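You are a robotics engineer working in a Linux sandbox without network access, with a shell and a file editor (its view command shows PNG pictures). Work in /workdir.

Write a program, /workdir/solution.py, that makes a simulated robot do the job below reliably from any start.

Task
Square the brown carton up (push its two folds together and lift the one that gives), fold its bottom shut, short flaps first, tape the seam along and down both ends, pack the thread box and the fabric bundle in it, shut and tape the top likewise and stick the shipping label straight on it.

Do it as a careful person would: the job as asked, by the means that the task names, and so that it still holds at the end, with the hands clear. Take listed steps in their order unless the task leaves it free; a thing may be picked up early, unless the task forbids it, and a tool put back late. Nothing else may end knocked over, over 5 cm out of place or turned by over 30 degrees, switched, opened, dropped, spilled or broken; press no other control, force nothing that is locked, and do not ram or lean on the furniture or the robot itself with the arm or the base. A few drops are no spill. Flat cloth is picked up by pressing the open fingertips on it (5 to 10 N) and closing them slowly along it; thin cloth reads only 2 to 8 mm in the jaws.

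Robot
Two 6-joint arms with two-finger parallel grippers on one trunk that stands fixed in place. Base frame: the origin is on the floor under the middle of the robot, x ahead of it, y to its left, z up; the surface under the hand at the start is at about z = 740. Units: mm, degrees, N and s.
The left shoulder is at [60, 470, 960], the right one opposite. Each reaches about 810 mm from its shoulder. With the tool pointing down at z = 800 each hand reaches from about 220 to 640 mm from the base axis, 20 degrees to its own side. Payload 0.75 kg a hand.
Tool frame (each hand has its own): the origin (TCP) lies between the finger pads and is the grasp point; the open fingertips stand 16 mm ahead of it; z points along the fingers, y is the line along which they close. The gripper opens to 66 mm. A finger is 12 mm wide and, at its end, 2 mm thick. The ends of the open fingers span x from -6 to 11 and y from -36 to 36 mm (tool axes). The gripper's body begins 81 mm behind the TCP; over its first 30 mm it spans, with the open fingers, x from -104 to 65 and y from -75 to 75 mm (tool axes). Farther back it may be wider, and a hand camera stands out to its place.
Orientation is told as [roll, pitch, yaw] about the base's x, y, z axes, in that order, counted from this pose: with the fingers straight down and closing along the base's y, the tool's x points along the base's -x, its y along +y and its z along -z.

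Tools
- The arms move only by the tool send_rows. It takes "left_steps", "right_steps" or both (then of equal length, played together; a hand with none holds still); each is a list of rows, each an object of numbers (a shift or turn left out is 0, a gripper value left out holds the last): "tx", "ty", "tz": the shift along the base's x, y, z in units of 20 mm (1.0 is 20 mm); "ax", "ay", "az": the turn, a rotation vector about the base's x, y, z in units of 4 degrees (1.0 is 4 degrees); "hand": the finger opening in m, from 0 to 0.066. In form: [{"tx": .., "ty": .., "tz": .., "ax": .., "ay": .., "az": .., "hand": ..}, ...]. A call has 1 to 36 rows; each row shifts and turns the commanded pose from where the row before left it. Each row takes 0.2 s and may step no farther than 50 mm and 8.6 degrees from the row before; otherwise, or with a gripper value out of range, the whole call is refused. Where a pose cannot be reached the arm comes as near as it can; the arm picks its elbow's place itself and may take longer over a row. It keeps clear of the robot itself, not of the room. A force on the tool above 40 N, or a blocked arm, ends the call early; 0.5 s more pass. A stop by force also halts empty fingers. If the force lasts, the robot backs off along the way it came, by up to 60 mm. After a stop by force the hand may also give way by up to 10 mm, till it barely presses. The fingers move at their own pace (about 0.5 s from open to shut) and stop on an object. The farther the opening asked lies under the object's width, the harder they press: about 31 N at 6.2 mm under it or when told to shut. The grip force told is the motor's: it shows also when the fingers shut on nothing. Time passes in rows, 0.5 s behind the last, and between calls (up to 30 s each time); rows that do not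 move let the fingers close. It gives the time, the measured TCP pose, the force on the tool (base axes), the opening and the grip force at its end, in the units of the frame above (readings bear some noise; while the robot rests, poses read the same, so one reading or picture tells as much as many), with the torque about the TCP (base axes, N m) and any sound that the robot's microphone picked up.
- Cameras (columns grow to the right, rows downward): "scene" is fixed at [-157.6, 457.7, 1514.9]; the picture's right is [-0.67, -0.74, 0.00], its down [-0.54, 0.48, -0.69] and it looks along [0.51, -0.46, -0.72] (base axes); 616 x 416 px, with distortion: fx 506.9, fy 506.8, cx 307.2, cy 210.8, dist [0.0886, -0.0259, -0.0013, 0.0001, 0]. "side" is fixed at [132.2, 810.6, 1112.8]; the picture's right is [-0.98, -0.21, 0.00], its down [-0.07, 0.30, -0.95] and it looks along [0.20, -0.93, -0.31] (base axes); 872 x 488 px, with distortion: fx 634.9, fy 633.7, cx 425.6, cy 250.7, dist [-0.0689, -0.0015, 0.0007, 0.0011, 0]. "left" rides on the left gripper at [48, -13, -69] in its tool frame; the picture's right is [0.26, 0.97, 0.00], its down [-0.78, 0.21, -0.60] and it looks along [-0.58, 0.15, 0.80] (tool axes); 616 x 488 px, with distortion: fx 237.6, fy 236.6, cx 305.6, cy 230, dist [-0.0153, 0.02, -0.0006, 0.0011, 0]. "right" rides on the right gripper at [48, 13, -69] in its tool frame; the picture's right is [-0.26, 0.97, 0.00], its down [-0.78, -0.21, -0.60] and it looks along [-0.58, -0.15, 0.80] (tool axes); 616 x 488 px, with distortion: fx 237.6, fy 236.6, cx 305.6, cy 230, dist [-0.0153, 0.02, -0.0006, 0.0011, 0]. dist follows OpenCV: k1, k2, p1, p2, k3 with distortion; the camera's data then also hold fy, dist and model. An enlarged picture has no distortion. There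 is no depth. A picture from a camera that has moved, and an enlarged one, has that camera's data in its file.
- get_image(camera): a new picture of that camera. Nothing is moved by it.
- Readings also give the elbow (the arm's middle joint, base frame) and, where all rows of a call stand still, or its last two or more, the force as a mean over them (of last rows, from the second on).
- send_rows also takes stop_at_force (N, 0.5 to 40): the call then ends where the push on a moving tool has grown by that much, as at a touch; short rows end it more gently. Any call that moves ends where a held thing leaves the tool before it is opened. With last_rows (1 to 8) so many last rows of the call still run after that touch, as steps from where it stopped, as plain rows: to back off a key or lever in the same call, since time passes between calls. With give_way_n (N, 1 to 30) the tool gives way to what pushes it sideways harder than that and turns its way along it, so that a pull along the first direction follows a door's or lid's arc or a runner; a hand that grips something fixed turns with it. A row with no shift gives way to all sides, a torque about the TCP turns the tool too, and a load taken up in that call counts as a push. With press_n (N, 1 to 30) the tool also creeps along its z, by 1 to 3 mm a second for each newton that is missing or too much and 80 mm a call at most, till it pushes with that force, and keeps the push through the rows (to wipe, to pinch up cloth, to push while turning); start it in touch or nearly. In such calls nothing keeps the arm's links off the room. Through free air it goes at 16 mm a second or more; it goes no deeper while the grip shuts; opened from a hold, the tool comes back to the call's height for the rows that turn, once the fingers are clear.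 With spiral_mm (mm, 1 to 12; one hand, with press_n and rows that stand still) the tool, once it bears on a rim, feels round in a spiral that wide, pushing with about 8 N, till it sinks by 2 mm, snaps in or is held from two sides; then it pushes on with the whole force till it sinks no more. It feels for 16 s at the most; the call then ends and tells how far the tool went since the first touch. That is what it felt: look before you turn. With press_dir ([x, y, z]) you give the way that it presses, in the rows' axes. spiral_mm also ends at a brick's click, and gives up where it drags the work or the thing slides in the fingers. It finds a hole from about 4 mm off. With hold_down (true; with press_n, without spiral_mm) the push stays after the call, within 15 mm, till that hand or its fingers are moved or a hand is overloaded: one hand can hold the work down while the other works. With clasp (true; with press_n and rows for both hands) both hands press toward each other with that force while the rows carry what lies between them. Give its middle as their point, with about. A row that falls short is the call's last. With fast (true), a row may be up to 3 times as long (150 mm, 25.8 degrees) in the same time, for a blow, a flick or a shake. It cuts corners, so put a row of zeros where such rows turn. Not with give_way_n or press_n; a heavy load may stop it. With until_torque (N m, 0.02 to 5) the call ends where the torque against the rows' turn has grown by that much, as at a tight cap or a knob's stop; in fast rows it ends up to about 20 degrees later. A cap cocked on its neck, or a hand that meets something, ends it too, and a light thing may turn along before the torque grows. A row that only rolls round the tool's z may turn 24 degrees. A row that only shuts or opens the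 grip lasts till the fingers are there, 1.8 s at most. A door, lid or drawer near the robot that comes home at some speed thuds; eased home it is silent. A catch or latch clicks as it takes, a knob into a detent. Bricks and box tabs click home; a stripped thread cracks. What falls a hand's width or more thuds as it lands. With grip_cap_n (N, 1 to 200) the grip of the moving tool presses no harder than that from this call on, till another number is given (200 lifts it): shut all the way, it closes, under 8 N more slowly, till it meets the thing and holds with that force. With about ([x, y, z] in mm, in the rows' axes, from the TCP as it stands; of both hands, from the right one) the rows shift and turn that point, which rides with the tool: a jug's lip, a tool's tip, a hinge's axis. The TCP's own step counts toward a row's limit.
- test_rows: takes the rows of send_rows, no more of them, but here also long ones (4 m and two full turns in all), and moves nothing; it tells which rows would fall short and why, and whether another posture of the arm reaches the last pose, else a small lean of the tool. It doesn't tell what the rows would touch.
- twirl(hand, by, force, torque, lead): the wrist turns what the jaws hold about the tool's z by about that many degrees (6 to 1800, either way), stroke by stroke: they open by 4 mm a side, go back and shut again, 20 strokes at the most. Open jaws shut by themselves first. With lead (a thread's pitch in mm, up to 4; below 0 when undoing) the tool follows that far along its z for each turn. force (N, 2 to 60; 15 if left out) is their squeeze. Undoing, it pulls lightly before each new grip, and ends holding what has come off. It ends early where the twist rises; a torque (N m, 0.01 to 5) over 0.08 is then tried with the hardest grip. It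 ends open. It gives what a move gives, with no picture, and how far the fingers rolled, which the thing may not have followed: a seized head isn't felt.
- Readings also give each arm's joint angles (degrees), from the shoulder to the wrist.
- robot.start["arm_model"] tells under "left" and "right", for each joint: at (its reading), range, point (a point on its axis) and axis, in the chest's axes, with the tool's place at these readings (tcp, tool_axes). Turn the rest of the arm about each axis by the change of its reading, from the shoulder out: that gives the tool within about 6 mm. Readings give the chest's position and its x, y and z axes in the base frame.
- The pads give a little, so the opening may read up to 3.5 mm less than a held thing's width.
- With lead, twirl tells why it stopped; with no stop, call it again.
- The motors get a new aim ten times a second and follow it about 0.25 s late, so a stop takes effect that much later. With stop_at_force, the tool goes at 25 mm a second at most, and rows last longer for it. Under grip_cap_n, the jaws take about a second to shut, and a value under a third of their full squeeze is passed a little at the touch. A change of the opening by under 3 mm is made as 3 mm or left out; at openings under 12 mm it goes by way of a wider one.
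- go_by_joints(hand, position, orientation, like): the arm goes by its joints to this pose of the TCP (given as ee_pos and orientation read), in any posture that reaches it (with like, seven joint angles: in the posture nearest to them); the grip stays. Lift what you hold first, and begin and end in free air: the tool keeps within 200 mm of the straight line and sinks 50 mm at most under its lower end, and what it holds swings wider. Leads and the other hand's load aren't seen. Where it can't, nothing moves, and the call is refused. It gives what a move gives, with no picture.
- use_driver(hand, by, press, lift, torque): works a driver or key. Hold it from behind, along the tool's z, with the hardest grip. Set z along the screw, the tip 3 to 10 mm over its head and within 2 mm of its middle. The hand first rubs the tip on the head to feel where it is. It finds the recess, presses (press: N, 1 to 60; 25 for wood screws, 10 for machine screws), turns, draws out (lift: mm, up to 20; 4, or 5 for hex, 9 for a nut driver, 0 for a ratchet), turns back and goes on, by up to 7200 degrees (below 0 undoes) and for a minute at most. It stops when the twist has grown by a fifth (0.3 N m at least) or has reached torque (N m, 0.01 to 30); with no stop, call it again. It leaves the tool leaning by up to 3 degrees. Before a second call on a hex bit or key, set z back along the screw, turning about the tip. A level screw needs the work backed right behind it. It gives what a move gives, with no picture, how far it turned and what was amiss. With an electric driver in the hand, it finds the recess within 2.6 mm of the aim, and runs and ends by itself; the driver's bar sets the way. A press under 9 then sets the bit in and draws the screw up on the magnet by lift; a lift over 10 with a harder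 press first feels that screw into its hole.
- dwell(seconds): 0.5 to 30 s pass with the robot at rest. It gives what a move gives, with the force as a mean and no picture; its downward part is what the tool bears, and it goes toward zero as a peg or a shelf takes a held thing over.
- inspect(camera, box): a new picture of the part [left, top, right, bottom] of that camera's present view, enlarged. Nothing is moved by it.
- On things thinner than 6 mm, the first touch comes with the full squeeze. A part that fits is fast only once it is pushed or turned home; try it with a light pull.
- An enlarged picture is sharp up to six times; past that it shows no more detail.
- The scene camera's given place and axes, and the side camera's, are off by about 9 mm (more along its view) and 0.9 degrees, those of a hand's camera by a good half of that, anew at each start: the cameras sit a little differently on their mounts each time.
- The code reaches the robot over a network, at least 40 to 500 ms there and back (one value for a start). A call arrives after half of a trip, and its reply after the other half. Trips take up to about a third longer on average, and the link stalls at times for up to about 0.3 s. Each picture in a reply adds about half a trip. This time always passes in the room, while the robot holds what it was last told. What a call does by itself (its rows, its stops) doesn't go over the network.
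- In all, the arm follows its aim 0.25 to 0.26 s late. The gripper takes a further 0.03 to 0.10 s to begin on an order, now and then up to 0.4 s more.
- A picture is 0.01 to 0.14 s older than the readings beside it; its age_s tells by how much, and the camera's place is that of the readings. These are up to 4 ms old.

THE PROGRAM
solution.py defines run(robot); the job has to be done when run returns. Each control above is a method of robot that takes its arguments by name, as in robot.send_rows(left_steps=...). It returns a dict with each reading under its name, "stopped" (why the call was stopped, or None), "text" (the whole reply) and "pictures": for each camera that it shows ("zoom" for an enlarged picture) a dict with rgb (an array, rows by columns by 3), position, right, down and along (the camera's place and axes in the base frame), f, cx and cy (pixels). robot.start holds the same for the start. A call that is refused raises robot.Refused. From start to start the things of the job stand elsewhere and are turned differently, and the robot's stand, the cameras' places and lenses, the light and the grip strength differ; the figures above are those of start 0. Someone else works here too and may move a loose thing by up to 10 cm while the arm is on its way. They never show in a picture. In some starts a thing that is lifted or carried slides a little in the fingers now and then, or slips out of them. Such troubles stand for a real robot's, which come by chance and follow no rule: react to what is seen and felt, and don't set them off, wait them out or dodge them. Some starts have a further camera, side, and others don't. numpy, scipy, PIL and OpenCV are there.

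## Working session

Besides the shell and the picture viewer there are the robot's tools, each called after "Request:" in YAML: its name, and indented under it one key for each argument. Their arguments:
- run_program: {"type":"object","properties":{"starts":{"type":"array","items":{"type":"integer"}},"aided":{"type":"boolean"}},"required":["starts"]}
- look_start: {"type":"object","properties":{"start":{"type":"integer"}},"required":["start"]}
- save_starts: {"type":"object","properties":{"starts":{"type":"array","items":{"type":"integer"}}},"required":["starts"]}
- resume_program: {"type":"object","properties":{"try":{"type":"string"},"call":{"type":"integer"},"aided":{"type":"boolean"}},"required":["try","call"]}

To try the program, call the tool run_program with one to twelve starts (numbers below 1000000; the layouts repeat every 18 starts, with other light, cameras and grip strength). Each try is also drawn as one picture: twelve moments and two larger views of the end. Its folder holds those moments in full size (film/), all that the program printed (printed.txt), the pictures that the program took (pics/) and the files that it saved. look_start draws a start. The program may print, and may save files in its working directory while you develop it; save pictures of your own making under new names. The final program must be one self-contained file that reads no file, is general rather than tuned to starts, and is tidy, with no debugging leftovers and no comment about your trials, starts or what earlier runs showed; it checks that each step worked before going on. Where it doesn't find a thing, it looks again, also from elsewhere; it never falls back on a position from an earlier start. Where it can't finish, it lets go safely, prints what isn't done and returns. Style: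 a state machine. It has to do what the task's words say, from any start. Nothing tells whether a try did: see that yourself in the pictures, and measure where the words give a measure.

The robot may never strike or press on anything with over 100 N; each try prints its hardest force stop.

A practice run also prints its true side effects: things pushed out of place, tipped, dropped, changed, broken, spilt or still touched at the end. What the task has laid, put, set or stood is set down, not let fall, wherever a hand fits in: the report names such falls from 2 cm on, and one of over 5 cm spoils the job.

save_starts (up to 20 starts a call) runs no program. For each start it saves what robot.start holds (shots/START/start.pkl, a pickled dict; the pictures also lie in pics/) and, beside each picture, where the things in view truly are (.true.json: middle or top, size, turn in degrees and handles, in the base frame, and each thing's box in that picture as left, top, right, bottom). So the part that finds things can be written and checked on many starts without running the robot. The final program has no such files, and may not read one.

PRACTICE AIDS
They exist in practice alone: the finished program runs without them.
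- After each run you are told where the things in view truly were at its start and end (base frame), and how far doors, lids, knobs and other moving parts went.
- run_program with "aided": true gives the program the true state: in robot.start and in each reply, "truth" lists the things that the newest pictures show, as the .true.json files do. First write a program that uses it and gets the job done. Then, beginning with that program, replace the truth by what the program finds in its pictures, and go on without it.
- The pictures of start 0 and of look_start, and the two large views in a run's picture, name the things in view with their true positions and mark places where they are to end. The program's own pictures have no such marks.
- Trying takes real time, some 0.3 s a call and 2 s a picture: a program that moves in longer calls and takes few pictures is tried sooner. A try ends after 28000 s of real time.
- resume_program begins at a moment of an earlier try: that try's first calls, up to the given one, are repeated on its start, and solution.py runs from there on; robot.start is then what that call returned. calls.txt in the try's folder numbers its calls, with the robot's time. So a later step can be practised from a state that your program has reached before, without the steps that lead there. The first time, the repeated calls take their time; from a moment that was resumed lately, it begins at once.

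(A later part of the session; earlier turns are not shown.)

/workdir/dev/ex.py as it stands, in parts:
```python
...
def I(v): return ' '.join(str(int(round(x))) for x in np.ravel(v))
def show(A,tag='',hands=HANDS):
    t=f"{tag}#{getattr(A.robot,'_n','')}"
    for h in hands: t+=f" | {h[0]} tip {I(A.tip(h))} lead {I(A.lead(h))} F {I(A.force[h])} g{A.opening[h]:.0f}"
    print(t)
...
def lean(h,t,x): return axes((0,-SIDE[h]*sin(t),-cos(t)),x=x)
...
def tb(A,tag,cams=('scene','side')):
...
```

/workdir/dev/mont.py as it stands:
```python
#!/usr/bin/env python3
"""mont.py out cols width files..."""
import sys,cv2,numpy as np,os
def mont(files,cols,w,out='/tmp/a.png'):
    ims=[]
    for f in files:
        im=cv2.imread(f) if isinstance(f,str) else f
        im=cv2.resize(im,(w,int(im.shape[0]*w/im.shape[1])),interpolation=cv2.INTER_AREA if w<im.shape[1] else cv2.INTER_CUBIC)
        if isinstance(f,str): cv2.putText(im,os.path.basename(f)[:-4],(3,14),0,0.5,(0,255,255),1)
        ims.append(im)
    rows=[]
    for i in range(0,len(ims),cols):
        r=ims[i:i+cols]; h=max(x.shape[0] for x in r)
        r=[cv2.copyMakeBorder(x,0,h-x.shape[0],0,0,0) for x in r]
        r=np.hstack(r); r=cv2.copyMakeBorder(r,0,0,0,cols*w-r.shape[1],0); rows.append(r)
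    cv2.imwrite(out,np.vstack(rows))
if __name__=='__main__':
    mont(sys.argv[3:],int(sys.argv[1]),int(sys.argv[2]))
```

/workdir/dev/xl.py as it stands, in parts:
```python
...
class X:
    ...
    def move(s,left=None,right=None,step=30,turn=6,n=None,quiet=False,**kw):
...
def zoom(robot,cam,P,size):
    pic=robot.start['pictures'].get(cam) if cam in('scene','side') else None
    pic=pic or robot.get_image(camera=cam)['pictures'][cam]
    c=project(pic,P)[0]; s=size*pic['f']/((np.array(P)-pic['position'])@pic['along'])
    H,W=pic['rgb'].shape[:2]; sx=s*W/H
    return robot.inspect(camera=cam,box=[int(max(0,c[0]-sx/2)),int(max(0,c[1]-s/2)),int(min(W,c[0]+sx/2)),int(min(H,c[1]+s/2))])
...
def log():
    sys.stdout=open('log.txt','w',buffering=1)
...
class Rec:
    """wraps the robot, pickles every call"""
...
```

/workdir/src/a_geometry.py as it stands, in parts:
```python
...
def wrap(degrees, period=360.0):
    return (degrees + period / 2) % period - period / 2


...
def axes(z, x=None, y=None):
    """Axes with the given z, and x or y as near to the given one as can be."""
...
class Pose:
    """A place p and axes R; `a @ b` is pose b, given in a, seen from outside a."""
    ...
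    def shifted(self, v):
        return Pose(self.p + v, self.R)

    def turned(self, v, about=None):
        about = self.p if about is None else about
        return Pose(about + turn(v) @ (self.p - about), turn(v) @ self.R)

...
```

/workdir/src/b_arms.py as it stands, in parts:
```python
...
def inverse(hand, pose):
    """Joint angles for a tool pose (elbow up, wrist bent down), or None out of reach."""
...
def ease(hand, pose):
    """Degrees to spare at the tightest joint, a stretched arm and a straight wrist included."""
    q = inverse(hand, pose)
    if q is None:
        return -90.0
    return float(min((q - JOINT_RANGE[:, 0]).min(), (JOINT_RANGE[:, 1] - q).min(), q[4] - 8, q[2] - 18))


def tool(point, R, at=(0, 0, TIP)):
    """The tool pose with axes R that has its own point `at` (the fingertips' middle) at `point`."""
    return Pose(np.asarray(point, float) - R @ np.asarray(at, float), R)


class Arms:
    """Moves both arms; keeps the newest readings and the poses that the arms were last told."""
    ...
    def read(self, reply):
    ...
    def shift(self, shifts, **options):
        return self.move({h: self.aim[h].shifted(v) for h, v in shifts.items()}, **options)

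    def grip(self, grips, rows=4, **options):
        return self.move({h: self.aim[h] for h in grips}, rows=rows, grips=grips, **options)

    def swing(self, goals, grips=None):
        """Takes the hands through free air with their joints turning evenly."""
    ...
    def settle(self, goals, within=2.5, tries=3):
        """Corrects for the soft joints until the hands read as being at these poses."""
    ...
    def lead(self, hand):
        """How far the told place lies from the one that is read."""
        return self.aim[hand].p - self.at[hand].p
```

View /tmp/a.png

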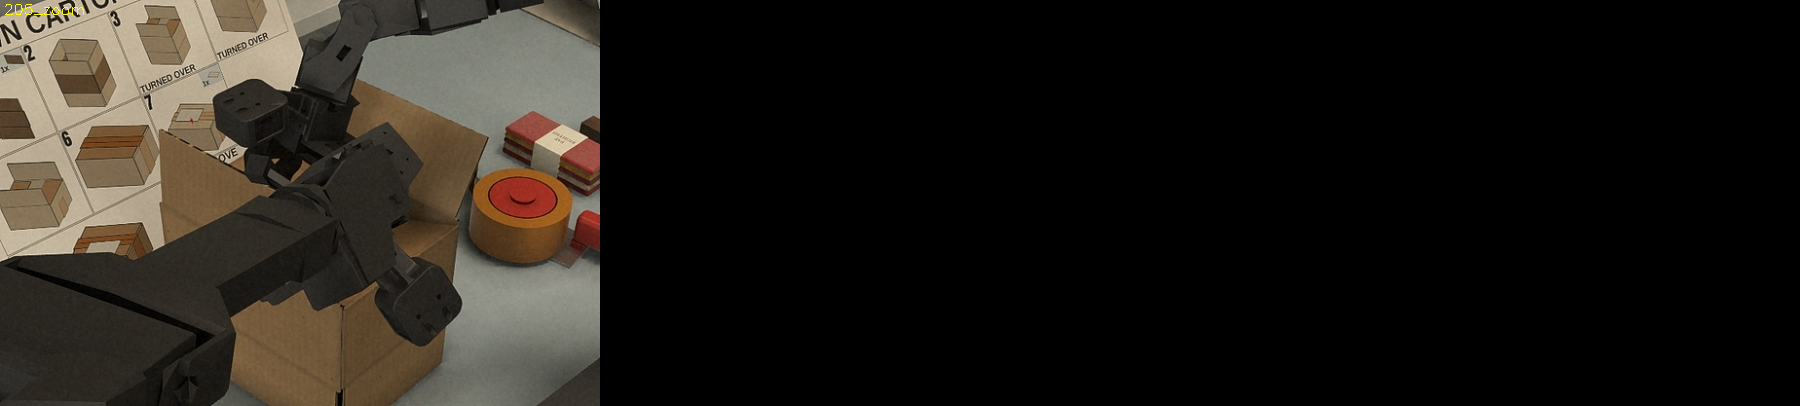

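```bash
cd /workdir
cat > /tmp/t.py <<'E'
exec(open('/workdir/dev/ex.py').read())
for cz in (916.5,841):
  for cx,cy in ((420,-30),(390,-50),(420,-60)):
    B=Pose((cx,cy,cz))
    for tau in (50,60,70,80):
        def pb(a): return B@Pose((-86,76.75,52),axes((sin(tau),0,-cos(tau)),x=EZ)).turned((a,0,0),(0,75,0))
        print(cz,cx,cy,tau,[int(ease('left',pb(a))) for a in (0,30,60,80)], I(inverse('left',pb(0))), '|', I(inverse('left',pb(80))) if inverse('left',pb(80)) is not None else None)
print('flip')
for beta in (0,15,30):
  for h in HANDS:
    s=SIDE[h]
    for x0 in (EX,-EX):
        P=tool((420,-30+s*78,890),axes((0,-s*cos(beta),-sin(beta)),x=x0))
        print(beta,h,x0,[int(ease(h,P.turned((0,a,0),(420,-30,880)).shifted((0,0,40*sin(a%180))))) for a in range(-180,181,45)])
E
python3 /tmp/t.py
```

```text
916.5 420 -30 50 [48, 30, 6, -90] 74 21 92 -56 63 -81 | None
916.5 420 -30 60 [47, 32, 15, 5] 77 23 96 -68 65 -70 | 80 65 43 -79 107 -151
916.5 420 -30 70 [44, 33, 20, 13] 78 26 99 -79 70 -60 | 81 56 61 -82 98 -143
916.5 420 -30 80 [40, 33, 24, 19] 80 29 100 -89 76 -52 | 81 50 74 -88 90 -135
916.5 390 -50 50 [46, 27, -90, -90] 78 24 89 -54 67 -79 | None
916.5 390 -50 60 [44, 29, 10, -1] 81 25 92 -66 69 -70 | 83 71 29 -80 111 -158
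916.5 390 -50 70 [42, 30, 17, 9] 83 28 94 -76 74 -61 | 84 60 53 -81 101 -146
916.5 390 -50 80 [38, 30, 21, 16] 84 31 96 -86 79 -54 | 85 53 68 -86 93 -138
916.5 420 -60 50 [43, 22, -90, -90] 75 27 84 -54 66 -83 | None
916.5 420 -60 60 [42, 26, 5, -90] 77 28 88 -66 67 -73 | None
916.5 420 -60 70 [39, 27, 14, 5] 79 30 90 -77 71 -64 | 81 64 45 -83 99 -151
916.5 420 -60 80 [36, 28, 19, 13] 80 33 92 -87 76 -56 | 82 56 63 -88 91 -141
841 420 -30 50 [41, 24, 0, -90] 74 28 97 -61 57 -69 | None
841 420 -30 60 [39, 25, 7, -4] 77 31 99 -73 62 -58 | 80 75 38 -78 106 -147
841 420 -30 70 [35, 25, 12, 3] 78 35 100 -83 68 -48 | 81 66 57 -81 97 -137
841 420 -30 80 [31, 24, 15, 9] 80 39 101 -91 76 -41 | 81 60 71 -88 90 -129
841 390 -50 50 [39, 21, -90, -90] 78 30 94 -59 61 -69 | None
841 390 -50 60 [37, 22, 3, -14] 81 33 95 -70 65 -58 | 83 85 16 -80 111 -157
841 390 -50 70 [33, 22, 8, 0] 83 37 96 -80 71 -50 | 84 70 49 -80 101 -141
841 390 -50 80 [29, 21, 12, 6] 84 41 96 -88 79 -44 | 85 63 64 -86 93 -132
841 420 -60 50 [36, 17, -90, -90] 75 33 89 -59 60 -72 | None
841 420 -60 60 [34, 19, -2, -90] 77 35 91 -71 63 -62 | None
841 420 -60 70 [31, 20, 5, -4] 79 39 92 -81 69 -53 | 81 74 40 -82 99 -146
841 420 -60 80 [27, 19, 10, 4] 80 43 92 -90 76 -46 | 82 66 59 -88 90 -136
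flip
0 left [1. 0. 0.] [24, 29, 32, 31, 27, 6, 29, 28, 24]
0 left [-1. -0. -0.] [24, 9, 27, 31, 27, 30, 30, 28, 24]
0 right [1. 0. 0.] [26, 32, 35, 34, 29, 8, 27, 30, 26]
0 right [-1. -0. -0.] [26, 11, 25, 34, 29, 33, 33, 30, 26]
15 left [1. 0. 0.] [14, 25, 37, 41, 35, 0, 23, 17, 14]
15 left [-1. -0. -0.] [14, 21, 15, 41, 35, 30, 23, 17, 14]
15 right [1. 0. 0.] [16, 28, 40, 44, 38, -3, 27, 20, 16]
15 right [-1. -0. -0.] [16, 22, 14, 44, 38, 34, 27, 20, 16]
30 left [1. 0. 0.] [4, 20, 12, 27, 23, 16, 14, 6, 4]
30 left [-1. -0. -0.] [4, 20, 2, 27, 38, 28, 14, 6, 4]
30 right [1. 0. 0.] [7, 22, 20, 33, 29, 11, 19, 10, 7]
30 right [-1. -0. -0.] [7, 22, 4, 33, 43, 32, 19, 10, 7]
```

```bash
cd /workdir; cat > solution.py <<'E'
exec(open('/workdir/dev/ex.py').read())
def run(robot):
    log(); robot=Rec(robot); A=Arms(robot)
    def frame(tag,cams=('scene',)):
        T=tb(A,tag,cams); return T,Pose(T['B'].p+(0,0,50.5),rz(wrap(T['B'].yaw,180)))
    T,B=frame('start',('scene','side')); c=T['B'].p
    A.shift({h:(0,SIDE[h]*20,30) for h in HANDS})
    def gap(z,x=0): return B@tool((x,12,z),lean('right',22,-EY))
    def pb(a,back=0,tau=80): return B@Pose((-88-back,76.75,52),axes((sin(tau),0,-cos(tau)),x=EZ)).turned((a,0,0),(0,75,0))
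    u=vec(.63,.77,0); RA=axes(u*sin(20)-EZ*cos(20),x=-u)
    def fa(a,r=55): return B@tool(vec(45,21,0)+(0,-(75-r*sin(a)+3.5*cos(a)),r*cos(a)+3.5*sin(a)),RA)
    print([int(ease('right',fa(a))) for a in(-31,0,45,90)])
    g={'right':gap(95).shifted((0,-25,0)),'left':pb(0,70).shifted((0,0,70))}; A.swing(g,grips={'right':66,'left':66})
    g={'right':gap(35),'left':pb(0,50)}; A.move(g,step=15); A.settle(g); show(A,'above')
    A.shift({'right':(0,0,-60),'left':(50,0,0)},step=6); A.settle({'right':gap(-20),'left':pb(0)},within=5); A.grip({'left':0}); show(A,'down'); tb(A,'',('scene',))
    p=A.aim['left'].shifted((0,0,-10)); hinge=B((0,75,0))+A.lead('left')+(0,0,-10); ax=B.R[:,0]
    if not A.move({'left':[p.turned(ax*a,hinge) for a in range(0,56,5)]},step=6): return
    show(A,'B 55'); T=tb(A,'',('scene',)); zoom(robot,'scene',c+(0,0,70),350)
    if T['brown carton back bottom flap']['now']<30: return
    A.move({'right':[gap(20).shifted((0,-20,0)),gap(115).shifted((0,-45,0))]}); tb(A,'out',('scene',))
    A.move({'left':[p.turned(ax*a,hinge) for a in range(60,76,5)]},step=6); show(A,'B 75'); T,B=frame('')
    g={'right':fa(-31).shifted((0,-16,0))}; A.move({'right':g['right'].shifted((0,0,60))}); A.move(g,step=15); A.settle(g,within=5); show(A,'at A')
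    if not A.move({'right':[fa(a).shifted((0,0,-6)) for a in range(-30,91,10)]},step=8): return
    show(A,'A 90'); tb(A,'',('scene',)); zoom(robot,'scene',c+(0,0,70),350)
    A.grip({'left':14}); A.shift({'left':(-50,0,10)},step=10); A.shift({'right':(0,0,-18)},step=8); show(A,'left out'); T,B=frame('')
    hold=B@tool((-70,0,3.5),axes((sin(50),0,-cos(50)),x=EX),(-4,0,TIP))
    g={'left':hold.shifted((0,0,18))}; A.move({'left':hold.shifted((-50,0,50))},grips={'left':66}); A.move(g,step=10); A.settle(g,within=4); A.shift({'left':(0,0,-36)},step=8)
    A.shift({'right':(0,-30,60)}); show(A,'held'); tb(A,''); zoom(robot,'scene',c+(0,0,70),350)
E
```

```text
(no output)
```

Request:
resume_program:
  try: "034_start0"
  call: 152
  aided: true

```text
start 0: the program ran to its end; ended at 318 s after 40 calls; force stops 0; side effects: mo carton back bottom is still touched; mo carton front bottom is still touched; picture: runs/037_start0/film.png
truly, at the start (base frame, mm): brown carton middle [345.0, 10.0, 742.0], turned -90.0 degrees; thread box middle [261.0, 295.0, 762.0], turned -78.0 degrees; brown carton inside top [300.0, 10.0, 818.0], turned -90.0 degrees; fabric bundle middle [465.0, -490.0, 759.0], turned 2.0 degrees; shipping label middle [485.0, 275.0, 815.0], turned -90.0 degrees; label feeder middle [511.0, 275.0, 777.0], turned -90.0 degrees; brown carton back wall middle [345.0, -140.0, 751.0], turned to 178.0 degrees (shut 90.0, open 0.0); brown carton back bottom flap middle [256.0, -140.0, 751.0], turned to 0.0 degrees (shut 90.0, open 0.0); brown carton back top flap middle [434.0, -140.0, 751.0], turned to 0.0 degrees (shut 90.0, open 0.0); brown carton left top flap middle [430.0, 40.0, 748.0], turned to 0.0 degrees (shut 90.0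, open 0.0); brown carton front bottom flap middle [256.0, 10.0, 742.0], turned to 0.0 degrees (shut 90.0, open 0.0); brown carton left wall middle [345.0, 40.0, 748.0], turned to 2.0 degrees (shut 90.0, open 0.0); brown carton front top flap middle [434.0, 10.0, 742.0], turned to 0.0 degrees (shut 90.0, open 0.0); brown carton left bottom flap middle [260.0, 40.0, 748.0], turned to 0.0 degrees (shut 90.0, open 0.0); red tape gun middle [374.0, -366.0, 769.0], turned 10.0 degrees; leaflet middle [704.0, -65.0, 873.0], turned -90.0 degrees
truly, at the end (base frame, mm): brown carton middle [411.0, -116.0, 866.0], turned -4.0 degrees; thread box middle [261.0, 295.0, 762.0], turned -78.0 degrees; brown carton inside top [416.0, -40.0, 911.0], turned -4.0 degrees; fabric bundle middle [465.0, -490.0, 759.0], turned 2.0 degrees; shipping label middle [485.0, 275.0, 815.0], turned -90.0 degrees; brown carton left bottom flap middle [349.0, -36.0, 914.0], turned to 89.4 degrees (shut 90.0, open 0.0); brown carton front bottom flap middle [413.0, -79.0, 921.0], turned to 83.6 degrees (shut 90.0, open 0.0); brown carton right bottom flap middle [486.0, -44.0, 914.0], turned to 89.3 degrees (shut 90.0, open 0.0); brown carton left wall middle [311.0, -32.0, 866.0], turned to 89.0 degrees (shut 90.0, open 0.0); brown carton back bottom flap middle [422.0, -1.0, 922.0], turned to 82.1 degrees (shut 90.0, open 0.0); brown carton right wall middle [524.0, -48.0, 866.0], turned to 89.0 degrees (shut 90.0, open 0.0); brown carton back wall middle [424.0, 37.0, 866.0], turned to 91.0 degrees (shut 90.0, open 0.0); brown carton left top flap middle [311.0, -32.0, 781.0], turned to -0.0 degrees (shut 90.0, open 0.0); brown carton back top flap middle [424.0, 36.0, 778.0], turned to 0.4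 degrees (shut 90.0, open 0.0); brown carton front top flap middle [411.0, -114.0, 778.0], turned to 4.1 degrees (shut 90.0, open 0.0); brown carton right top flap middle [524.0, -48.0, 781.0], turned to 0.0 degrees (shut 90.0, open 0.0)
truly, parts that move: brown carton back wall turns from 90 (shut) to 0 (open) degrees: 178 at the start, 91 to 178 on the way, 91 at the end; brown carton back bottom flap turns from 90 (shut) to 0 (open) degrees: 0 at the start, -1.2 to 82.7 on the way, 82.1 at the end; brown carton back top flap turns from 90 (shut) to 0 (open) degrees: 0 at the start, -1.7 to 0.4 on the way, 0.4 at the end; brown carton left top flap turns from 90 (shut) to 0 (open) degrees: 0 at the start, 0 to 0 on the way, -0 at the end; brown carton front bottom flap turns from 90 (shut) to 0 (open) degrees: 0 at the start, -30.9 to 83.6 on the way, 83.6 at the end; brown carton left wall turns from 90 (shut) to 0 (open) degrees: 2 at the start, 2 to 89 on the way, 89 at the end; brown carton front top flap turns from 90 (shut) to 0 (open) degrees: 0 at the start, 0 to 4.1 on the way, 4.1 at the end; brown carton left bottom flap turns from 90 (shut) to 0 (open) degrees: 0 at the start, 0 to 109.9 on the way, 89.4 at the end
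```

```bash
cd /workdir; cat runs/037_start0/log.txt; python3 dev/mont.py 3 600 runs/037_start0/pics/*zoom.png
```

```text
   T start c 417 -32 866 x -100 5 0 z 0 0 -100 kw=93 fbf=-31 lbf=78 lw=87 rbf=80 rw=87
[49, 45, 38, 34]
above#6 | l tip 299 50 966 lead 2 -1 -21 F -1 -3 4 g66 | r tip 417 -20 952 lead -2 2 -24 F 4 3 4 g66
down#9 | l tip 349 46 964 lead 3 -3 -16 F -2 6 1 g2 | r tip 418 -19 895 lead -2 2 -27 F 3 2 6 g66
   T  c 417 -32 866 x -100 5 0 z 0 0 -100 kw=92 fbf=-31 lbf=108 lw=88 rbf=109 rw=88
B 55#11 | l tip 348 6 943 lead 2 -3 -25 F -3 12 8 g2 | r tip 417 -20 893 lead -2 2 -25 F 0 0 5 g66
   T  c 418 -32 866 x -100 5 0 z 0 0 -100 kbf=56 kw=93 fbf=-31 lbf=110 lw=87 rbf=109 rw=87
   T out c 418 -34 866 x -100 5 0 z 0 0 -100 kbf=56 kw=93 fbf=-31 ftf=2 lbf=105 lw=87 rbf=106 rw=87
B 75#17 | l tip 348 -2 931 lead 1 -2 -28 F -1 12 10 g3 | r tip 419 -64 1030 lead -2 -2 1 F -1 0 -6 g66
   T  c 418 -36 866 x -100 7 0 z 1 1 -100 kbf=71 kw=92 fbf=-31 ftf=2 lbf=88 lw=88 rbf=89 rw=88
at A#21 | l tip 349 -2 931 lead 1 -2 -28 F -2 9 10 g3 | r tip 458 -141 964 lead -2 1 -13 F 10 7 4 g66
A 90#22 | l tip 349 -2 931 lead 1 -2 -28 F 0 6 11 g3 | r tip 465 -38 945 lead -2 1 -30 F 1 2 10 g66
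   T  c 418 -36 866 x -100 7 0 z 0 0 -100 kbf=71 kw=92 fbf=67 ftf=2 lbf=89 lw=88 rbf=89 rw=88
  !! 26 ["left hand ourow 1 (row 1: the arm can't take that pose from this posture; short by 0.0 mm an"]
left out#28 | l tip 299 -2 924 lead 0 0 23 F 1 -7 -1 g14 | r tip 466 -34 936 lead 0 -3 -10 F 4 4 16 g65
   T  c 418 -36 866 x -100 7 0 z 0 0 -100 kbf=76 kw=92 fbf=76 lbf=89 lw=88 rbf=89 rw=88
held#36 | l tip 354 -33 925 lead -1 1 8 F 0 -1 9 g66 | r tip 463 -68 952 lead 2 -1 33 F 3 2 -5 g66
   T  c 418 -40 866 x -100 7 0 z 0 0 -100 kbf=82 kw=91 fbf=84 ftf=4 lbf=89 lw=89 rbf=89 rw=89
```

View /tmp/a.png

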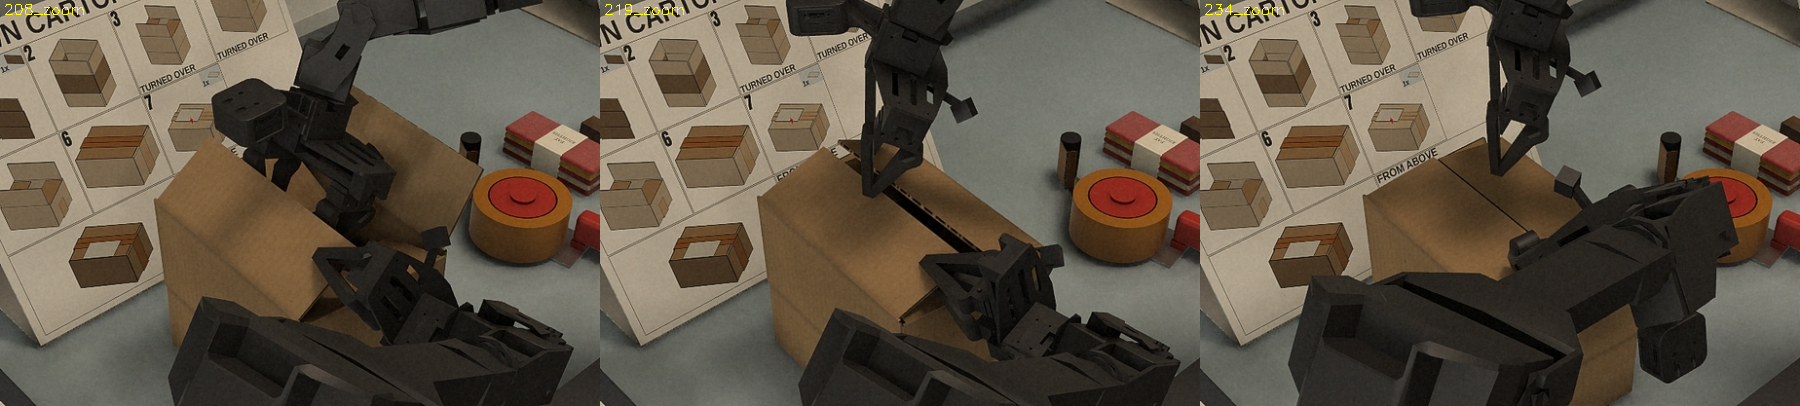

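```bash
cd /workdir
tail -4 runs/037_start0/calls.txt; for i in 011 012 013 014; do echo "== $i"; sed -n '4,40p' runs/${i}_start0/solution.py | cut -c1-220; done; ls runs/01[1-5]_start0/pics
```

```text
189 317.9 s get_image
190 318.1 s get_image
191 318.2 s get_image
192 318.4 s inspect
== 011
def gunframe(psi,yaw=0):
    return rv([0,0,yaw])@rv([0,psi,0])@np.array([[0,0,-1],[1,0,0],[0,-1,0.]]).T
ROLLER=np.array([141.5,-50.5,0])
def run(robot):
    log(); robot=Rec(robot); t0=time.time()
    x=X(robot)
    G=rv([0,0,10]); c=np.array([374,-366,769.])
    Tg=rv([0,-5,0])@R0; pg=np.array([-48,-17,-5.])
    x.move(right=(c+G@pg+[0,0,70],G@Tg,50),left=([260,80,800],rv([0,0,-60])@rv([0,-10,0])@R0))
    robot.get_image(camera='right')
    x.move(right=(c+G@pg+[0,0,-4],G@Tg),step=10,left=([260,80,752],))
    x.move(right=(None,None,0),n=4)
    robot.get_image(camera='right')
    x.rel(right=([0,0,200],),step=15)
    robot.get_image(camera='right')
    x.truth('side',['gun'])
    def at(P,psi):
        G=gunframe(psi); return (np.array(P)+G@(pg-ROLLER),G@Tg)
    x.move(right=at([440,-100,850],-20),step=15,turn=5); print(x.last['right_joint angles'])
    robot.get_image(camera='right')
    x.truth('side',['gun'])
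    x.move(right=at([440,-100,755],-20),step=8)
    zoom(robot,'scene',[400,-100,780],200); zoom(robot,'side',[400,-100,800],200)
    x.move(right=at([380,-100,755],-20),step=8)
    zoom(robot,'scene',[400,-100,780],200); zoom(robot,'side',[400,-100,800],200)
    x.move(right=at([320,-100,755],-20),step=8)
    zoom(robot,'scene',[400,-100,780],200); zoom(robot,'side',[400,-100,800],200)
    print(time.time()-t0)
== 012
def gunframe(psi,yaw=0):
    return rv([0,0,yaw])@rv([0,psi,0])@np.array([[0,0,-1],[1,0,0],[0,-1,0.]]).T
ROLLER=np.array([141.5,-50.5,0])
def run(robot):
    log(); robot=Rec(robot); t0=time.time()
    x=X(robot); print(x.last['right_grasp_force'])
    Tg=rv([0,-45,0])@R0; pg=np.array([-57,-17,3.])
    def at(P,psi):
        G=gunframe(psi); return (np.array(P)+G@(pg-ROLLER),G@Tg)
    x.rel(right=([0,0,60],)); x.cmd['left'][0][2]-=12
    x.move(right=at([440,-130,850],-10),step=15,turn=5); print(x.last['right_joint angles'])
    x.truth('side',['gun'])
    x.move(right=at([440,-130,750],-10),step=8)
    zoom(robot,'side',[400,-130,780],120)
    x.move(right=at([380,-130,745],-10),step=8)
    zoom(robot,'side',[400,-130,780],120)
    x.move(right=at([320,-130,745],-10),step=8)
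    zoom(robot,'side',[400,-130,780],120); zoom(robot,'scene',[400,-130,780],200)
    x.truth('side',['gun'])
    x.move(right=at([320,-130,800],-10),step=8)
    zoom(robot,'side',[370,-130,780],120); zoom(robot,'scene',[400,-130,780],200)
    print(time.time()-t0)
== 013
def gunframe(psi,yaw=0):
    return rv([0,0,yaw])@rv([0,psi,0])@np.array([[0,0,-1],[1,0,0],[0,-1,0.]]).T
ROLLER=np.array([141.5,-50.5,0])
def run(robot):
    log(); robot=Rec(robot); t0=time.time()
    x=X(robot); print(x.last['right_grasp_force'])
    Tg=rv([0,-39,0])@R0; pg=np.array([-57,-17,3.])
    def at(P,psi):
        G=gunframe(psi); return (np.array(P)+G@(pg-ROLLER),G@Tg)
    x.rel(left=([0,0,60],)); x.move(left=([235,100,820],rv([0,0,-90])@R0)); x.move(left=([235,100,752],))
    x.move(right=at([440,-150,800],-10),step=15,turn=5); print(x.last['right_joint angles'])
    x.truth('side',['gun'])
    x.move(right=at([440,-150,745],-10),step=8)
    zoom(robot,'side',[420,-150,780],120)
    x.truth('side',['gun'])
    x.rel(right=([0,0,0],),n=8,press_n=15,press_dir=[0,0,-1])
    x.rel(right=([-60,0,0],),n=12,press_n=15,press_dir=[0,0,-1])
    zoom(robot,'side',[400,-150,780],120)
    x.rel(right=([-50,0,0],),n=12,press_n=15,press_dir=[0,0,-1])
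    zoom(robot,'side',[400,-150,780],120); zoom(robot,'scene',[400,-150,780],200)
    x.truth('side',['gun'])
    x.rel(right=([0,0,70],),step=8)
    zoom(robot,'side',[370,-150,780],120); zoom(robot,'scene',[400,-150,780],200)
    print(time.time()-t0)
== 014
def gunframe(psi,yaw=0):
    return rv([0,0,yaw])@rv([0,psi,0])@np.array([[0,0,-1],[1,0,0],[0,-1,0.]]).T
ROLLER=np.array([141.5,-50.5,0])
def run(robot):
    log(); robot=Rec(robot); t0=time.time()
    x=X(robot); print(x.last['right_grasp_force'])
    Tg=rv([0,-52,0])@R0; pg=np.array([-57,-17,3.])
    def at(P,psi):
        G=gunframe(psi); return (np.array(P)+G@(pg-ROLLER),G@Tg)
    x.rel(left=([0,0,60],)); x.move(left=([260,200,1000],))
    x.move(right=at([440,-150,800],-10),step=15,turn=5); print(x.last['right_joint angles'])
    x.truth('side',['gun'])
    x.move(right=at([440,-150,745],-10),step=8)
    zoom(robot,'side',[420,-150,780],120)
    x.truth('side',['gun'])
    x.rel(right=([0,0,0],),n=8,press_n=10,press_dir=[0,0,-1])
    x.rel(right=([-60,0,0],),n=12,press_n=10,press_dir=[0,0,-1])
    zoom(robot,'side',[400,-150,780],120)
    x.rel(right=([-50,0,0],),n=12,press_n=10,press_dir=[0,0,-1])
    zoom(robot,'side',[400,-150,780],120); zoom(robot,'scene',[400,-150,780],200)
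    x.truth('side',['gun'])
    x.rel(right=([0,0,70],),step=8)
    zoom(robot,'side',[370,-150,780],120); zoom(robot,'scene',[400,-150,780],200)
    print(time.time()-t0)
runs/011_start0/pics:
000_left.json
000_left.png
000_right.json
000_right.png
000_scene.json
000_scene.png
000_side.json
000_side.png
002_right.json
002_right.png
006_right.json
006_right.png
009_right.json
009_right.png
010_side.json
010_side.png
013_right.json
013_right.png
014_side.json
014_side.png
016_zoom.json
016_zoom.png
017_zoom.json
017_zoom.png
020_zoom.json
020_zoom.png
021_zoom.json
021_zoom.png
023_zoom.json
023_zoom.png
024_zoom.json
024_zoom.png

runs/012_start0/pics:
013_side.json
013_side.png
015_side.json
015_side.png
016_zoom.json
016_zoom.png
019_side.json
019_side.png
020_zoom.json
020_zoom.png
022_side.json
022_side.png
023_zoom.json
023_zoom.png
024_scene.json
024_scene.png
025_zoom.json
025_zoom.png
026_side.json
026_side.png
028_side.json
028_side.png
029_zoom.json
029_zoom.png
030_scene.json
030_scene.png
031_zoom.json
031_zoom.png

runs/013_start0/pics:
033_zoom.json
033_zoom.png
039_side.json
039_side.png
042_side.json
042_side.png
043_zoom.json
043_zoom.png
044_side.json
044_side.png
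048_side.json
048_side.png
049_zoom.json
049_zoom.png
051_side.json
051_side.png
052_zoom.json
052_zoom.png
053_scene.json
053_scene.png
054_zoom.json
054_zoom.png
055_side.json
055_side.png
057_side.json
057_side.png
058_zoom.json
058_zoom.png
059_scene.json
059_scene.png
060_zoom.json
060_zoom.png

runs/014_start0/pics:
034_zoom.json
034_zoom.png
039_side.json
039_side.png
041_side.json
041_side.png
042_zoom.json
042_zoom.png
043_side.json
043_side.png
047_side.json
047_side.png
048_zoom.json
048_zoom.png
050_side.json
050_side.png
051_zoom.json
051_zoom.png
052_scene.json
052_scene.png
053_zoom.json
053_zoom.png
054_side.json
054_side.png
056_side.json
056_side.png
057_zoom.json
057_zoom.png
058_scene.json
058_scene.png
059_zoom.json
059_zoom.png

runs/015_start0/pics:
015_side.json
015_side.png
017_side.json
017_side.png
018_zoom.json
018_zoom.png
019_side.json
019_side.png
023_side.json
023_side.png
024_zoom.json
024_zoom.png
027_side.json
027_side.png
028_zoom.json
028_zoom.png
029_scene.json
029_scene.png
030_zoom.json
030_zoom.png
031_side.json
031_side.png
033_side.json
033_side.png
034_zoom.json
034_zoom.png
035_scene.json
035_scene.png
036_zoom.json
036_zoom.png
```

```bash
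cd /workdir; python3 dev/mont.py 2 850 runs/015_start0/pics/018_zoom.png runs/015_start0/pics/034_zoom.png runs/011_start0/pics/002_right.png runs/011_start0/pics/010_side.png; ls runs/00[2-9]*/pics runs/010*/pics | grep -i zoom | head -30
```

```text
002_zoom.json
002_zoom.png
003_zoom.json
003_zoom.png
004_zoom.json
004_zoom.png
005_zoom.json
005_zoom.png
006_zoom.json
006_zoom.png
007_zoom.json
007_zoom.png
008_zoom.json
008_zoom.png
009_zoom.json
009_zoom.png
003_zoom.json
003_zoom.png
004_zoom.json
004_zoom.png
008_zoom.json
008_zoom.png
009_zoom.json
009_zoom.png
011_zoom.json
011_zoom.png
012_zoom.json
012_zoom.png
018_zoom.json
018_zoom.png
```

View /tmp/a.png

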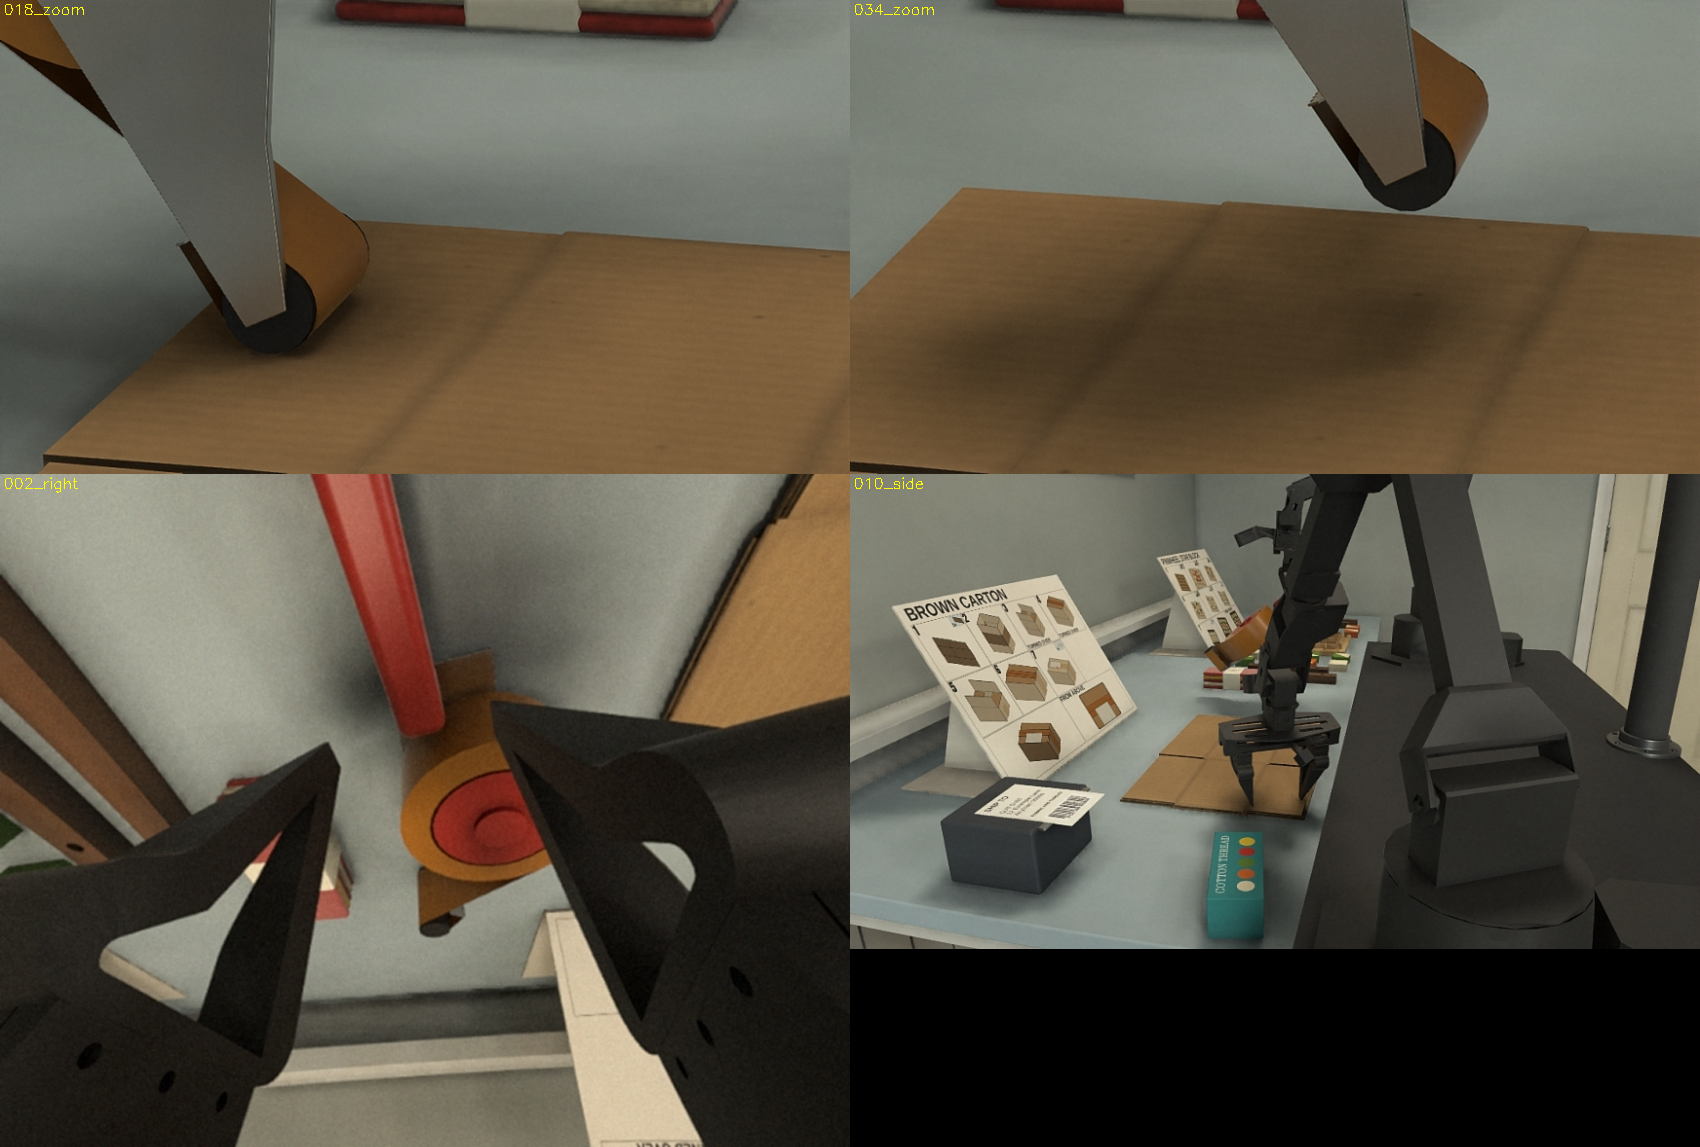

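```bash
cd /workdir; cat > /tmp/t.py <<'E'
exec(open('/workdir/dev/ex.py').read())
GUNUP=np.array([[0,0,-1],[1,0,0],[0,-1,0.]]).T
ROLLER=vec(141.5,-50.5,0); HOLD=Pose((-57,-17,3),ry(-35)@DOWN)
def hand(B,x,z,psi): return B@Pose((x,0,z),ry(psi)@GUNUP)@Pose(-ROLLER)@HOLD
path=[(121,-55,8),(121,0,8),(105,12,0),(0,12,-20),(-105,12,-45),(-121,0,-60),(-121,-55,-60),(-121,-60,-30)]
for top in (920,844):
  for yaw in (0,-15,-30,-45):
    for cx,cy in ((420,-30),(390,-30),(390,-70),(360,-70)):
        B=Pose((cx,cy,top),rz(yaw)); print(top,yaw,cx,cy,[int(ease('right',hand(B,*p))) for p in path])
for gx in (374,474):
    G=Pose((gx,-350,769),rz(0))
    print([ (t,int(ease('right',G@Pose((-52,-17,0),ry(-t)@DOWN)))) for t in (0,10,20,30,35)])
E
python3 /tmp/t.py
cat > solution.py <<'E'
exec(open('/workdir/dev/ex.py').read())
GUNUP=np.array([[0,0,-1],[1,0,0],[0,-1,0.]]).T
ROLLER=vec(141.5,-50.5,0); HOLD=Pose((-57,-17,3),ry(-35)@DOWN)
def run(robot):
    log(); robot=Rec(robot); A=Arms(robot)
    def frame(tag,cams=('scene',)):
        T=tb(A,tag,cams); return T,Pose(T['B'].p+(0,0,54),rz(wrap(T['B'].yaw,180)))
    def gun(T): t=T.get('red tape gun',{}); print('     gun',{k:v for k,v in t.items() if k not in('box','name')})
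    A.shift({'left':(0,0,-28),'right':(0,-60,80)},step=8); T,B=frame('start',('scene','side')); show(A,'')
    print(list(T))
    G=Pose((374,-366,769),rz(10)); grip=G@Pose((-48,-17,-5),ry(-5)@DOWN)
    A.swing({'right':grip.shifted((0,0,160))},grips={'right':56}); g={'right':grip.shifted((0,0,45))}; A.move(g); A.settle(g)
    A.shift({'right':(0,0,-48)},step=8); A.grip({'right':0}); show(A,'gripped',['right'])
    A.shift({'right':(0,0,300)},step=15)
    def hand(x,z,psi): return B@Pose((x,0,z),ry(psi)@GUNUP)@Pose(-ROLLER)@HOLD
    A.swing({'right':hand(90,80,-15).shifted((0,-120,0))}); g={'right':hand(90,45,-15)}; A.move(g); A.settle(g); show(A,'above'); T,_=frame('',('scene','side')); gun(T)
    zoom(robot,'side',B((60,0,30)),260); zoom(robot,'scene',B((30,0,30)),300); robot.get_image(camera='right')
    A.shift({'right':(0,0,-55)},step=6); show(A,'down'); T,_=frame('',('scene','side')); gun(T); zoom(robot,'side',B((60,0,10)),160)
    A.shift({'right':-60*B.R[:,0]},step=5); show(A,'rolled'); T,_=frame('',('scene','side')); gun(T); zoom(robot,'side',B((60,0,10)),160); zoom(robot,'scene',B((30,0,30)),300)
    print(A.reply['text'][-600:])
E
```

```text
920 0 420 -30 [-90, -90, -90, 34, 7, 26, 32, 0]
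920 0 390 -30 [-90, -90, -90, 31, 12, 31, 35, 0]
920 0 390 -70 [-90, -90, 14, 34, 11, 33, 36, -1]
920 0 360 -70 [20, -90, 31, 31, 18, 38, 37, 1]
920 -15 420 -30 [15, -90, 22, 23, 28, 42, 42, 13]
920 -15 390 -30 [32, 17, 36, 21, 30, 42, 46, 17]
920 -15 390 -70 [37, 28, 44, 21, 32, 45, 47, 15]
920 -15 360 -70 [43, 41, 50, 20, 34, 44, 51, 20]
920 -30 420 -30 [40, 38, 37, -2, 28, 31, 36, 31]
920 -30 390 -30 [36, 40, 36, 0, 30, 31, 36, 34]
920 -30 390 -70 [39, 45, 38, -4, 34, 36, 42, 33]
920 -30 360 -70 [36, 43, 36, 3, 35, 36, 41, 37]
920 -45 420 -30 [23, 26, 14, 20, 20, -4, 10, 39]
920 -45 390 -30 [20, 26, 11, 25, 22, -90, 9, 39]
920 -45 390 -70 [23, 31, 20, 25, 29, 23, 23, 46]
920 -45 360 -70 [21, 29, 16, 30, 31, 23, 22, 48]
844 0 420 -30 [-90, -90, -3, 25, 7, 34, 39, 1]
844 0 390 -30 [-90, -90, 26, 22, 12, 38, 41, 1]
844 0 390 -70 [16, -90, 34, 25, 11, 34, 32, -4]
844 0 360 -70 [25, 26, 41, 22, 17, 36, 34, 3]
844 -15 420 -30 [23, 21, 37, 10, 25, 43, 44, 11]
844 -15 390 -30 [30, 32, 42, 7, 29, 46, 43, 15]
844 -15 390 -70 [34, 36, 44, 8, 29, 48, 48, 14]
844 -15 360 -70 [40, 42, 40, 6, 34, 51, 47, 19]
844 -30 420 -30 [32, 37, 29, 5, 41, 34, 29, 27]
844 -30 390 -30 [29, 34, 26, 12, 45, 34, 28, 30]
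844 -30 390 -70 [32, 37, 28, 9, 44, 40, 34, 29]
844 -30 360 -70 [30, 34, 25, 11, 48, 39, 33, 33]
844 -45 420 -30 [15, 20, 15, 26, 29, 10, 6, 35]
844 -45 390 -30 [12, 18, 12, 28, 29, 9, 5, 35]
844 -45 390 -70 [16, 21, 14, 25, 38, 22, 17, 43]
844 -45 360 -70 [14, 19, 11, 28, 38, 21, 16, 43]
[(0, 20), (10, 7), (20, 1), (30, 12), (35, 3)]
[(0, 31), (10, 17), (20, 4), (30, 3), (35, 10)]
```

Request:
resume_program:
  try: "037_start0"
  call: 189
  aided: true

```text
start 0: the program ran to its end; ended at 352 s after 32 calls; force stops 0; side effects: mo carton back bottom is still touched; mo carton front bottom is still touched; mo gun is still touched; picture: runs/038_start0/film.png
truly, at the start (base frame, mm): brown carton middle [345.0, 10.0, 742.0], turned -90.0 degrees; thread box middle [261.0, 295.0, 762.0], turned -78.0 degrees; brown carton inside top [300.0, 10.0, 818.0], turned -90.0 degrees; fabric bundle middle [465.0, -490.0, 759.0], turned 2.0 degrees; shipping label middle [485.0, 275.0, 815.0], turned -90.0 degrees; label feeder middle [511.0, 275.0, 777.0], turned -90.0 degrees; brown carton back wall middle [345.0, -140.0, 751.0], turned to 178.0 degrees (shut 90.0, open 0.0); brown carton back bottom flap middle [256.0, -140.0, 751.0], turned to 0.0 degrees (shut 90.0, open 0.0); brown carton back top flap middle [434.0, -140.0, 751.0], turned to 0.0 degrees (shut 90.0, open 0.0); brown carton left top flap middle [430.0, 40.0, 748.0], turned to 0.0 degrees (shut 90.0, open 0.0); brown carton front bottom flap middle [256.0, 10.0, 742.0], turned to 0.0 degrees (shut 90.0, open 0.0); brown carton left wall middle [345.0, 40.0, 748.0], turned to 2.0 degrees (shut 90.0, open 0.0); brown carton front top flap middle [434.0, 10.0, 742.0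], turned to 0.0 degrees (shut 90.0, open 0.0); brown carton left bottom flap middle [260.0, 40.0, 748.0], turned to 0.0 degrees (shut 90.0, open 0.0); red tape gun middle [374.0, -366.0, 769.0], turned 10.0 degrees; leaflet middle [704.0, -65.0, 873.0], turned -90.0 degrees
truly, at the end (base frame, mm): brown carton middle [411.0, -116.0, 866.0], turned -4.0 degrees; thread box middle [261.0, 295.0, 762.0], turned -78.0 degrees; brown carton inside top [416.0, -40.0, 911.0], turned -4.0 degrees; fabric bundle middle [465.0, -490.0, 759.0], turned 2.0 degrees; shipping label middle [485.0, 275.0, 815.0], turned -90.0 degrees; brown carton left bottom flap middle [349.0, -35.0, 913.0], turned to 90.0 degrees (shut 90.0, open 0.0); brown carton left wall middle [311.0, -32.0, 866.0], turned to 88.9 degrees (shut 90.0, open 0.0); red tape gun middle [452.0, -69.0, 1083.0], turned -62.0 degrees; brown carton front bottom flap middle [413.0, -78.0, 917.0], turned to 89.8 degrees (shut 90.0, open 0.0); brown carton back bottom flap middle [422.0, -1.0, 917.0], turned to 90.3 degrees (shut 90.0, open 0.0); brown carton back wall middle [424.0, 37.0, 866.0], turned to 91.1 degrees (shut 90.0, open 0.0); brown carton right bottom flap middle [486.0, -44.0, 913.0], turned to 90.0 degrees (shut 90.0, open 0.0); brown carton left top flap middle [311.0, -32.0, 781.0], turned to -0.0 degrees (shut 90.0, open 0.0); brown carton front top flap middle [411.0, -114.0, 778.0], turned to 3.8 degrees (shut 90.0, open 0.0); brown carton back top flap middle [424.0, 37.0, 778.0], turned to 0.5 degrees (shut 90.0, open 0.0); brown carton right wall middle [524.0, -47.0, 866.0], turned to 88.9 degrees (shut 90.0, open 0.0)
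truly, parts that move: brown carton back wall turns from 90 (shut) to 0 (open) degrees: 178 at the start, 91 to 178 on the way, 91.1 at the end; brown carton back bottom flap turns from 90 (shut) to 0 (open) degrees: 0 at the start, -1.2 to 90.3 on the way, 90.3 at the end; brown carton back top flap turns from 90 (shut) to 0 (open) degrees: 0 at the start, -1.7 to 0.5 on the way, 0.5 at the end; brown carton left top flap turns from 90 (shut) to 0 (open) degrees: 0 at the start, 0 to 0 on the way, -0 at the end; brown carton front bottom flap turns from 90 (shut) to 0 (open) degrees: 0 at the start, -30.9 to 89.8 on the way, 89.8 at the end; brown carton left wall turns from 90 (shut) to 0 (open) degrees: 2 at the start, 2 to 89 on the way, 88.9 at the end; brown carton front top flap turns from 90 (shut) to 0 (open) degrees: 0 at the start, 0 to 4.1 on the way, 3.8 at the end; brown carton left bottom flap turns from 90 (shut) to 0 (open) degrees: 0 at the start, 0 to 109.9 on the way, 90 at the end
```

```bash
cd /workdir; cat runs/038_start0/log.txt; python3 dev/mont.py 3 600 runs/038_start0/pics/*zoom.png runs/038_start0/pics/*right.png
```

```text
   T start c 418 -40 866 x -100 7 0 z 0 0 -100 kbf=90 kw=91 fbf=89 ftf=4 lbf=90 lw=89 rbf=90 rw=89
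#3 | l tip 357 -37 919 lead -3 4 -22 F 1 -4 20 g66 | r tip 466 -125 1034 lead -3 -3 -2 F -2 0 -7 g66
['brown carton', 'thread box', 'brown carton inside', 'fabric bundle', 'shipping label', 'brown carton left bottom flap', 'brown carton left wall', 'brown carton front bottom flap', 'brown carton back bottom flap', 'brown carton back wall', 'brown carton right bottom flap', 'brown carton left top flap', 'brown carton front top flap', 'brown carton back top flap', 'brown carton right wall', 'brown carton right top flap', 'B']
gripped#10 | r tip 337 -389 748 lead -1 -1 -31 F 3 2 7 g22
above#15 | l tip 357 -38 919 lead -3 5 -22 F 0 -2 21 g66 | r tip 492 -35 1158 lead -11 -8 8 F 22 15 7 g22
   T  c 418 -40 866 x -100 7 0 z 0 0 -100 kbf=90 kw=91 fbf=90 ftf=4 lbf=90 lw=89 rbf=90 rw=89
     gun {'centre': [514.0, -71.0, 1132.0], 'size': [307.0, 125.0, 58.0], 'yaw': -63.0, 'tilt': 68, 'foot_top_z': [969.0, 1295.0], 'handles': [[479.0, -33.0, 1211.0]]}
down#22 | l tip 357 -38 919 lead -3 5 -22 F 0 -2 20 g66 | r tip 490 -37 1102 lead -8 -5 8 F 20 12 2 g22
   T  c 418 -40 866 x -100 7 0 z 0 0 -100 kbf=90 kw=91 fbf=90 ftf=4 lbf=90 lw=89 rbf=90 rw=89
     gun {'centre': [512.0, -73.0, 1077.0], 'size': [307.0, 125.0, 58.0], 'yaw': -63.0, 'tilt': 68, 'foot_top_z': [913.0, 1240.0], 'handles': [[476.0, -35.0, 1156.0]]}
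rolled#27 | l tip 357 -38 919 lead -3 5 -22 F 0 -1 20 g66 | r tip 430 -32 1109 lead -8 -6 1 F 16 11 1 g22
   T  c 418 -40 866 x -100 7 0 z 0 0 -100 kbf=90 kw=91 fbf=90 ftf=4 lbf=90 lw=89 rbf=90 rw=89
     gun {'centre': [452.0, -69.0, 1084.0], 'size': [307.0, 125.0, 58.0], 'yaw': -62.0, 'tilt': 68, 'foot_top_z': [920.0, 1247.0], 'handles': [[416.0, -31.0, 1163.0]]}
0
left_joint angles: [75.6, 36.8, 0.0, 76.1, -59.7, 60.3, -79.7]
left_elbow: [115.8, 249.9, 1165.0]
right_ee_pos: [426.5, -45.1, 1118.1]
right_orientation: [24.8, 51.8, -74.1]
right_ft_force: [15.5, 11.0, 0.7]
right_ft_torque: [0.09, 0.36, 0.18]
right_grip_width: 21.6
right_grasp_force: 30.7
right_joint angles: [39.2, 11.8, 0.0, 80.4, 42.5, 46.6, 107.1]
right_elbow: [153.0, -394.0, 1241.2]
right joints allow a turn about the tool's z of: [60.0, -280.0]
chest position: [-0.3, -0.1, 960.0]
chest axes: [[1.0, 0.0, 0.0002], [0.0, 1.0, 0.0], [-0.0002, 0.0, 1.0]]
stops so far: 2, the hardest at 49 N
```

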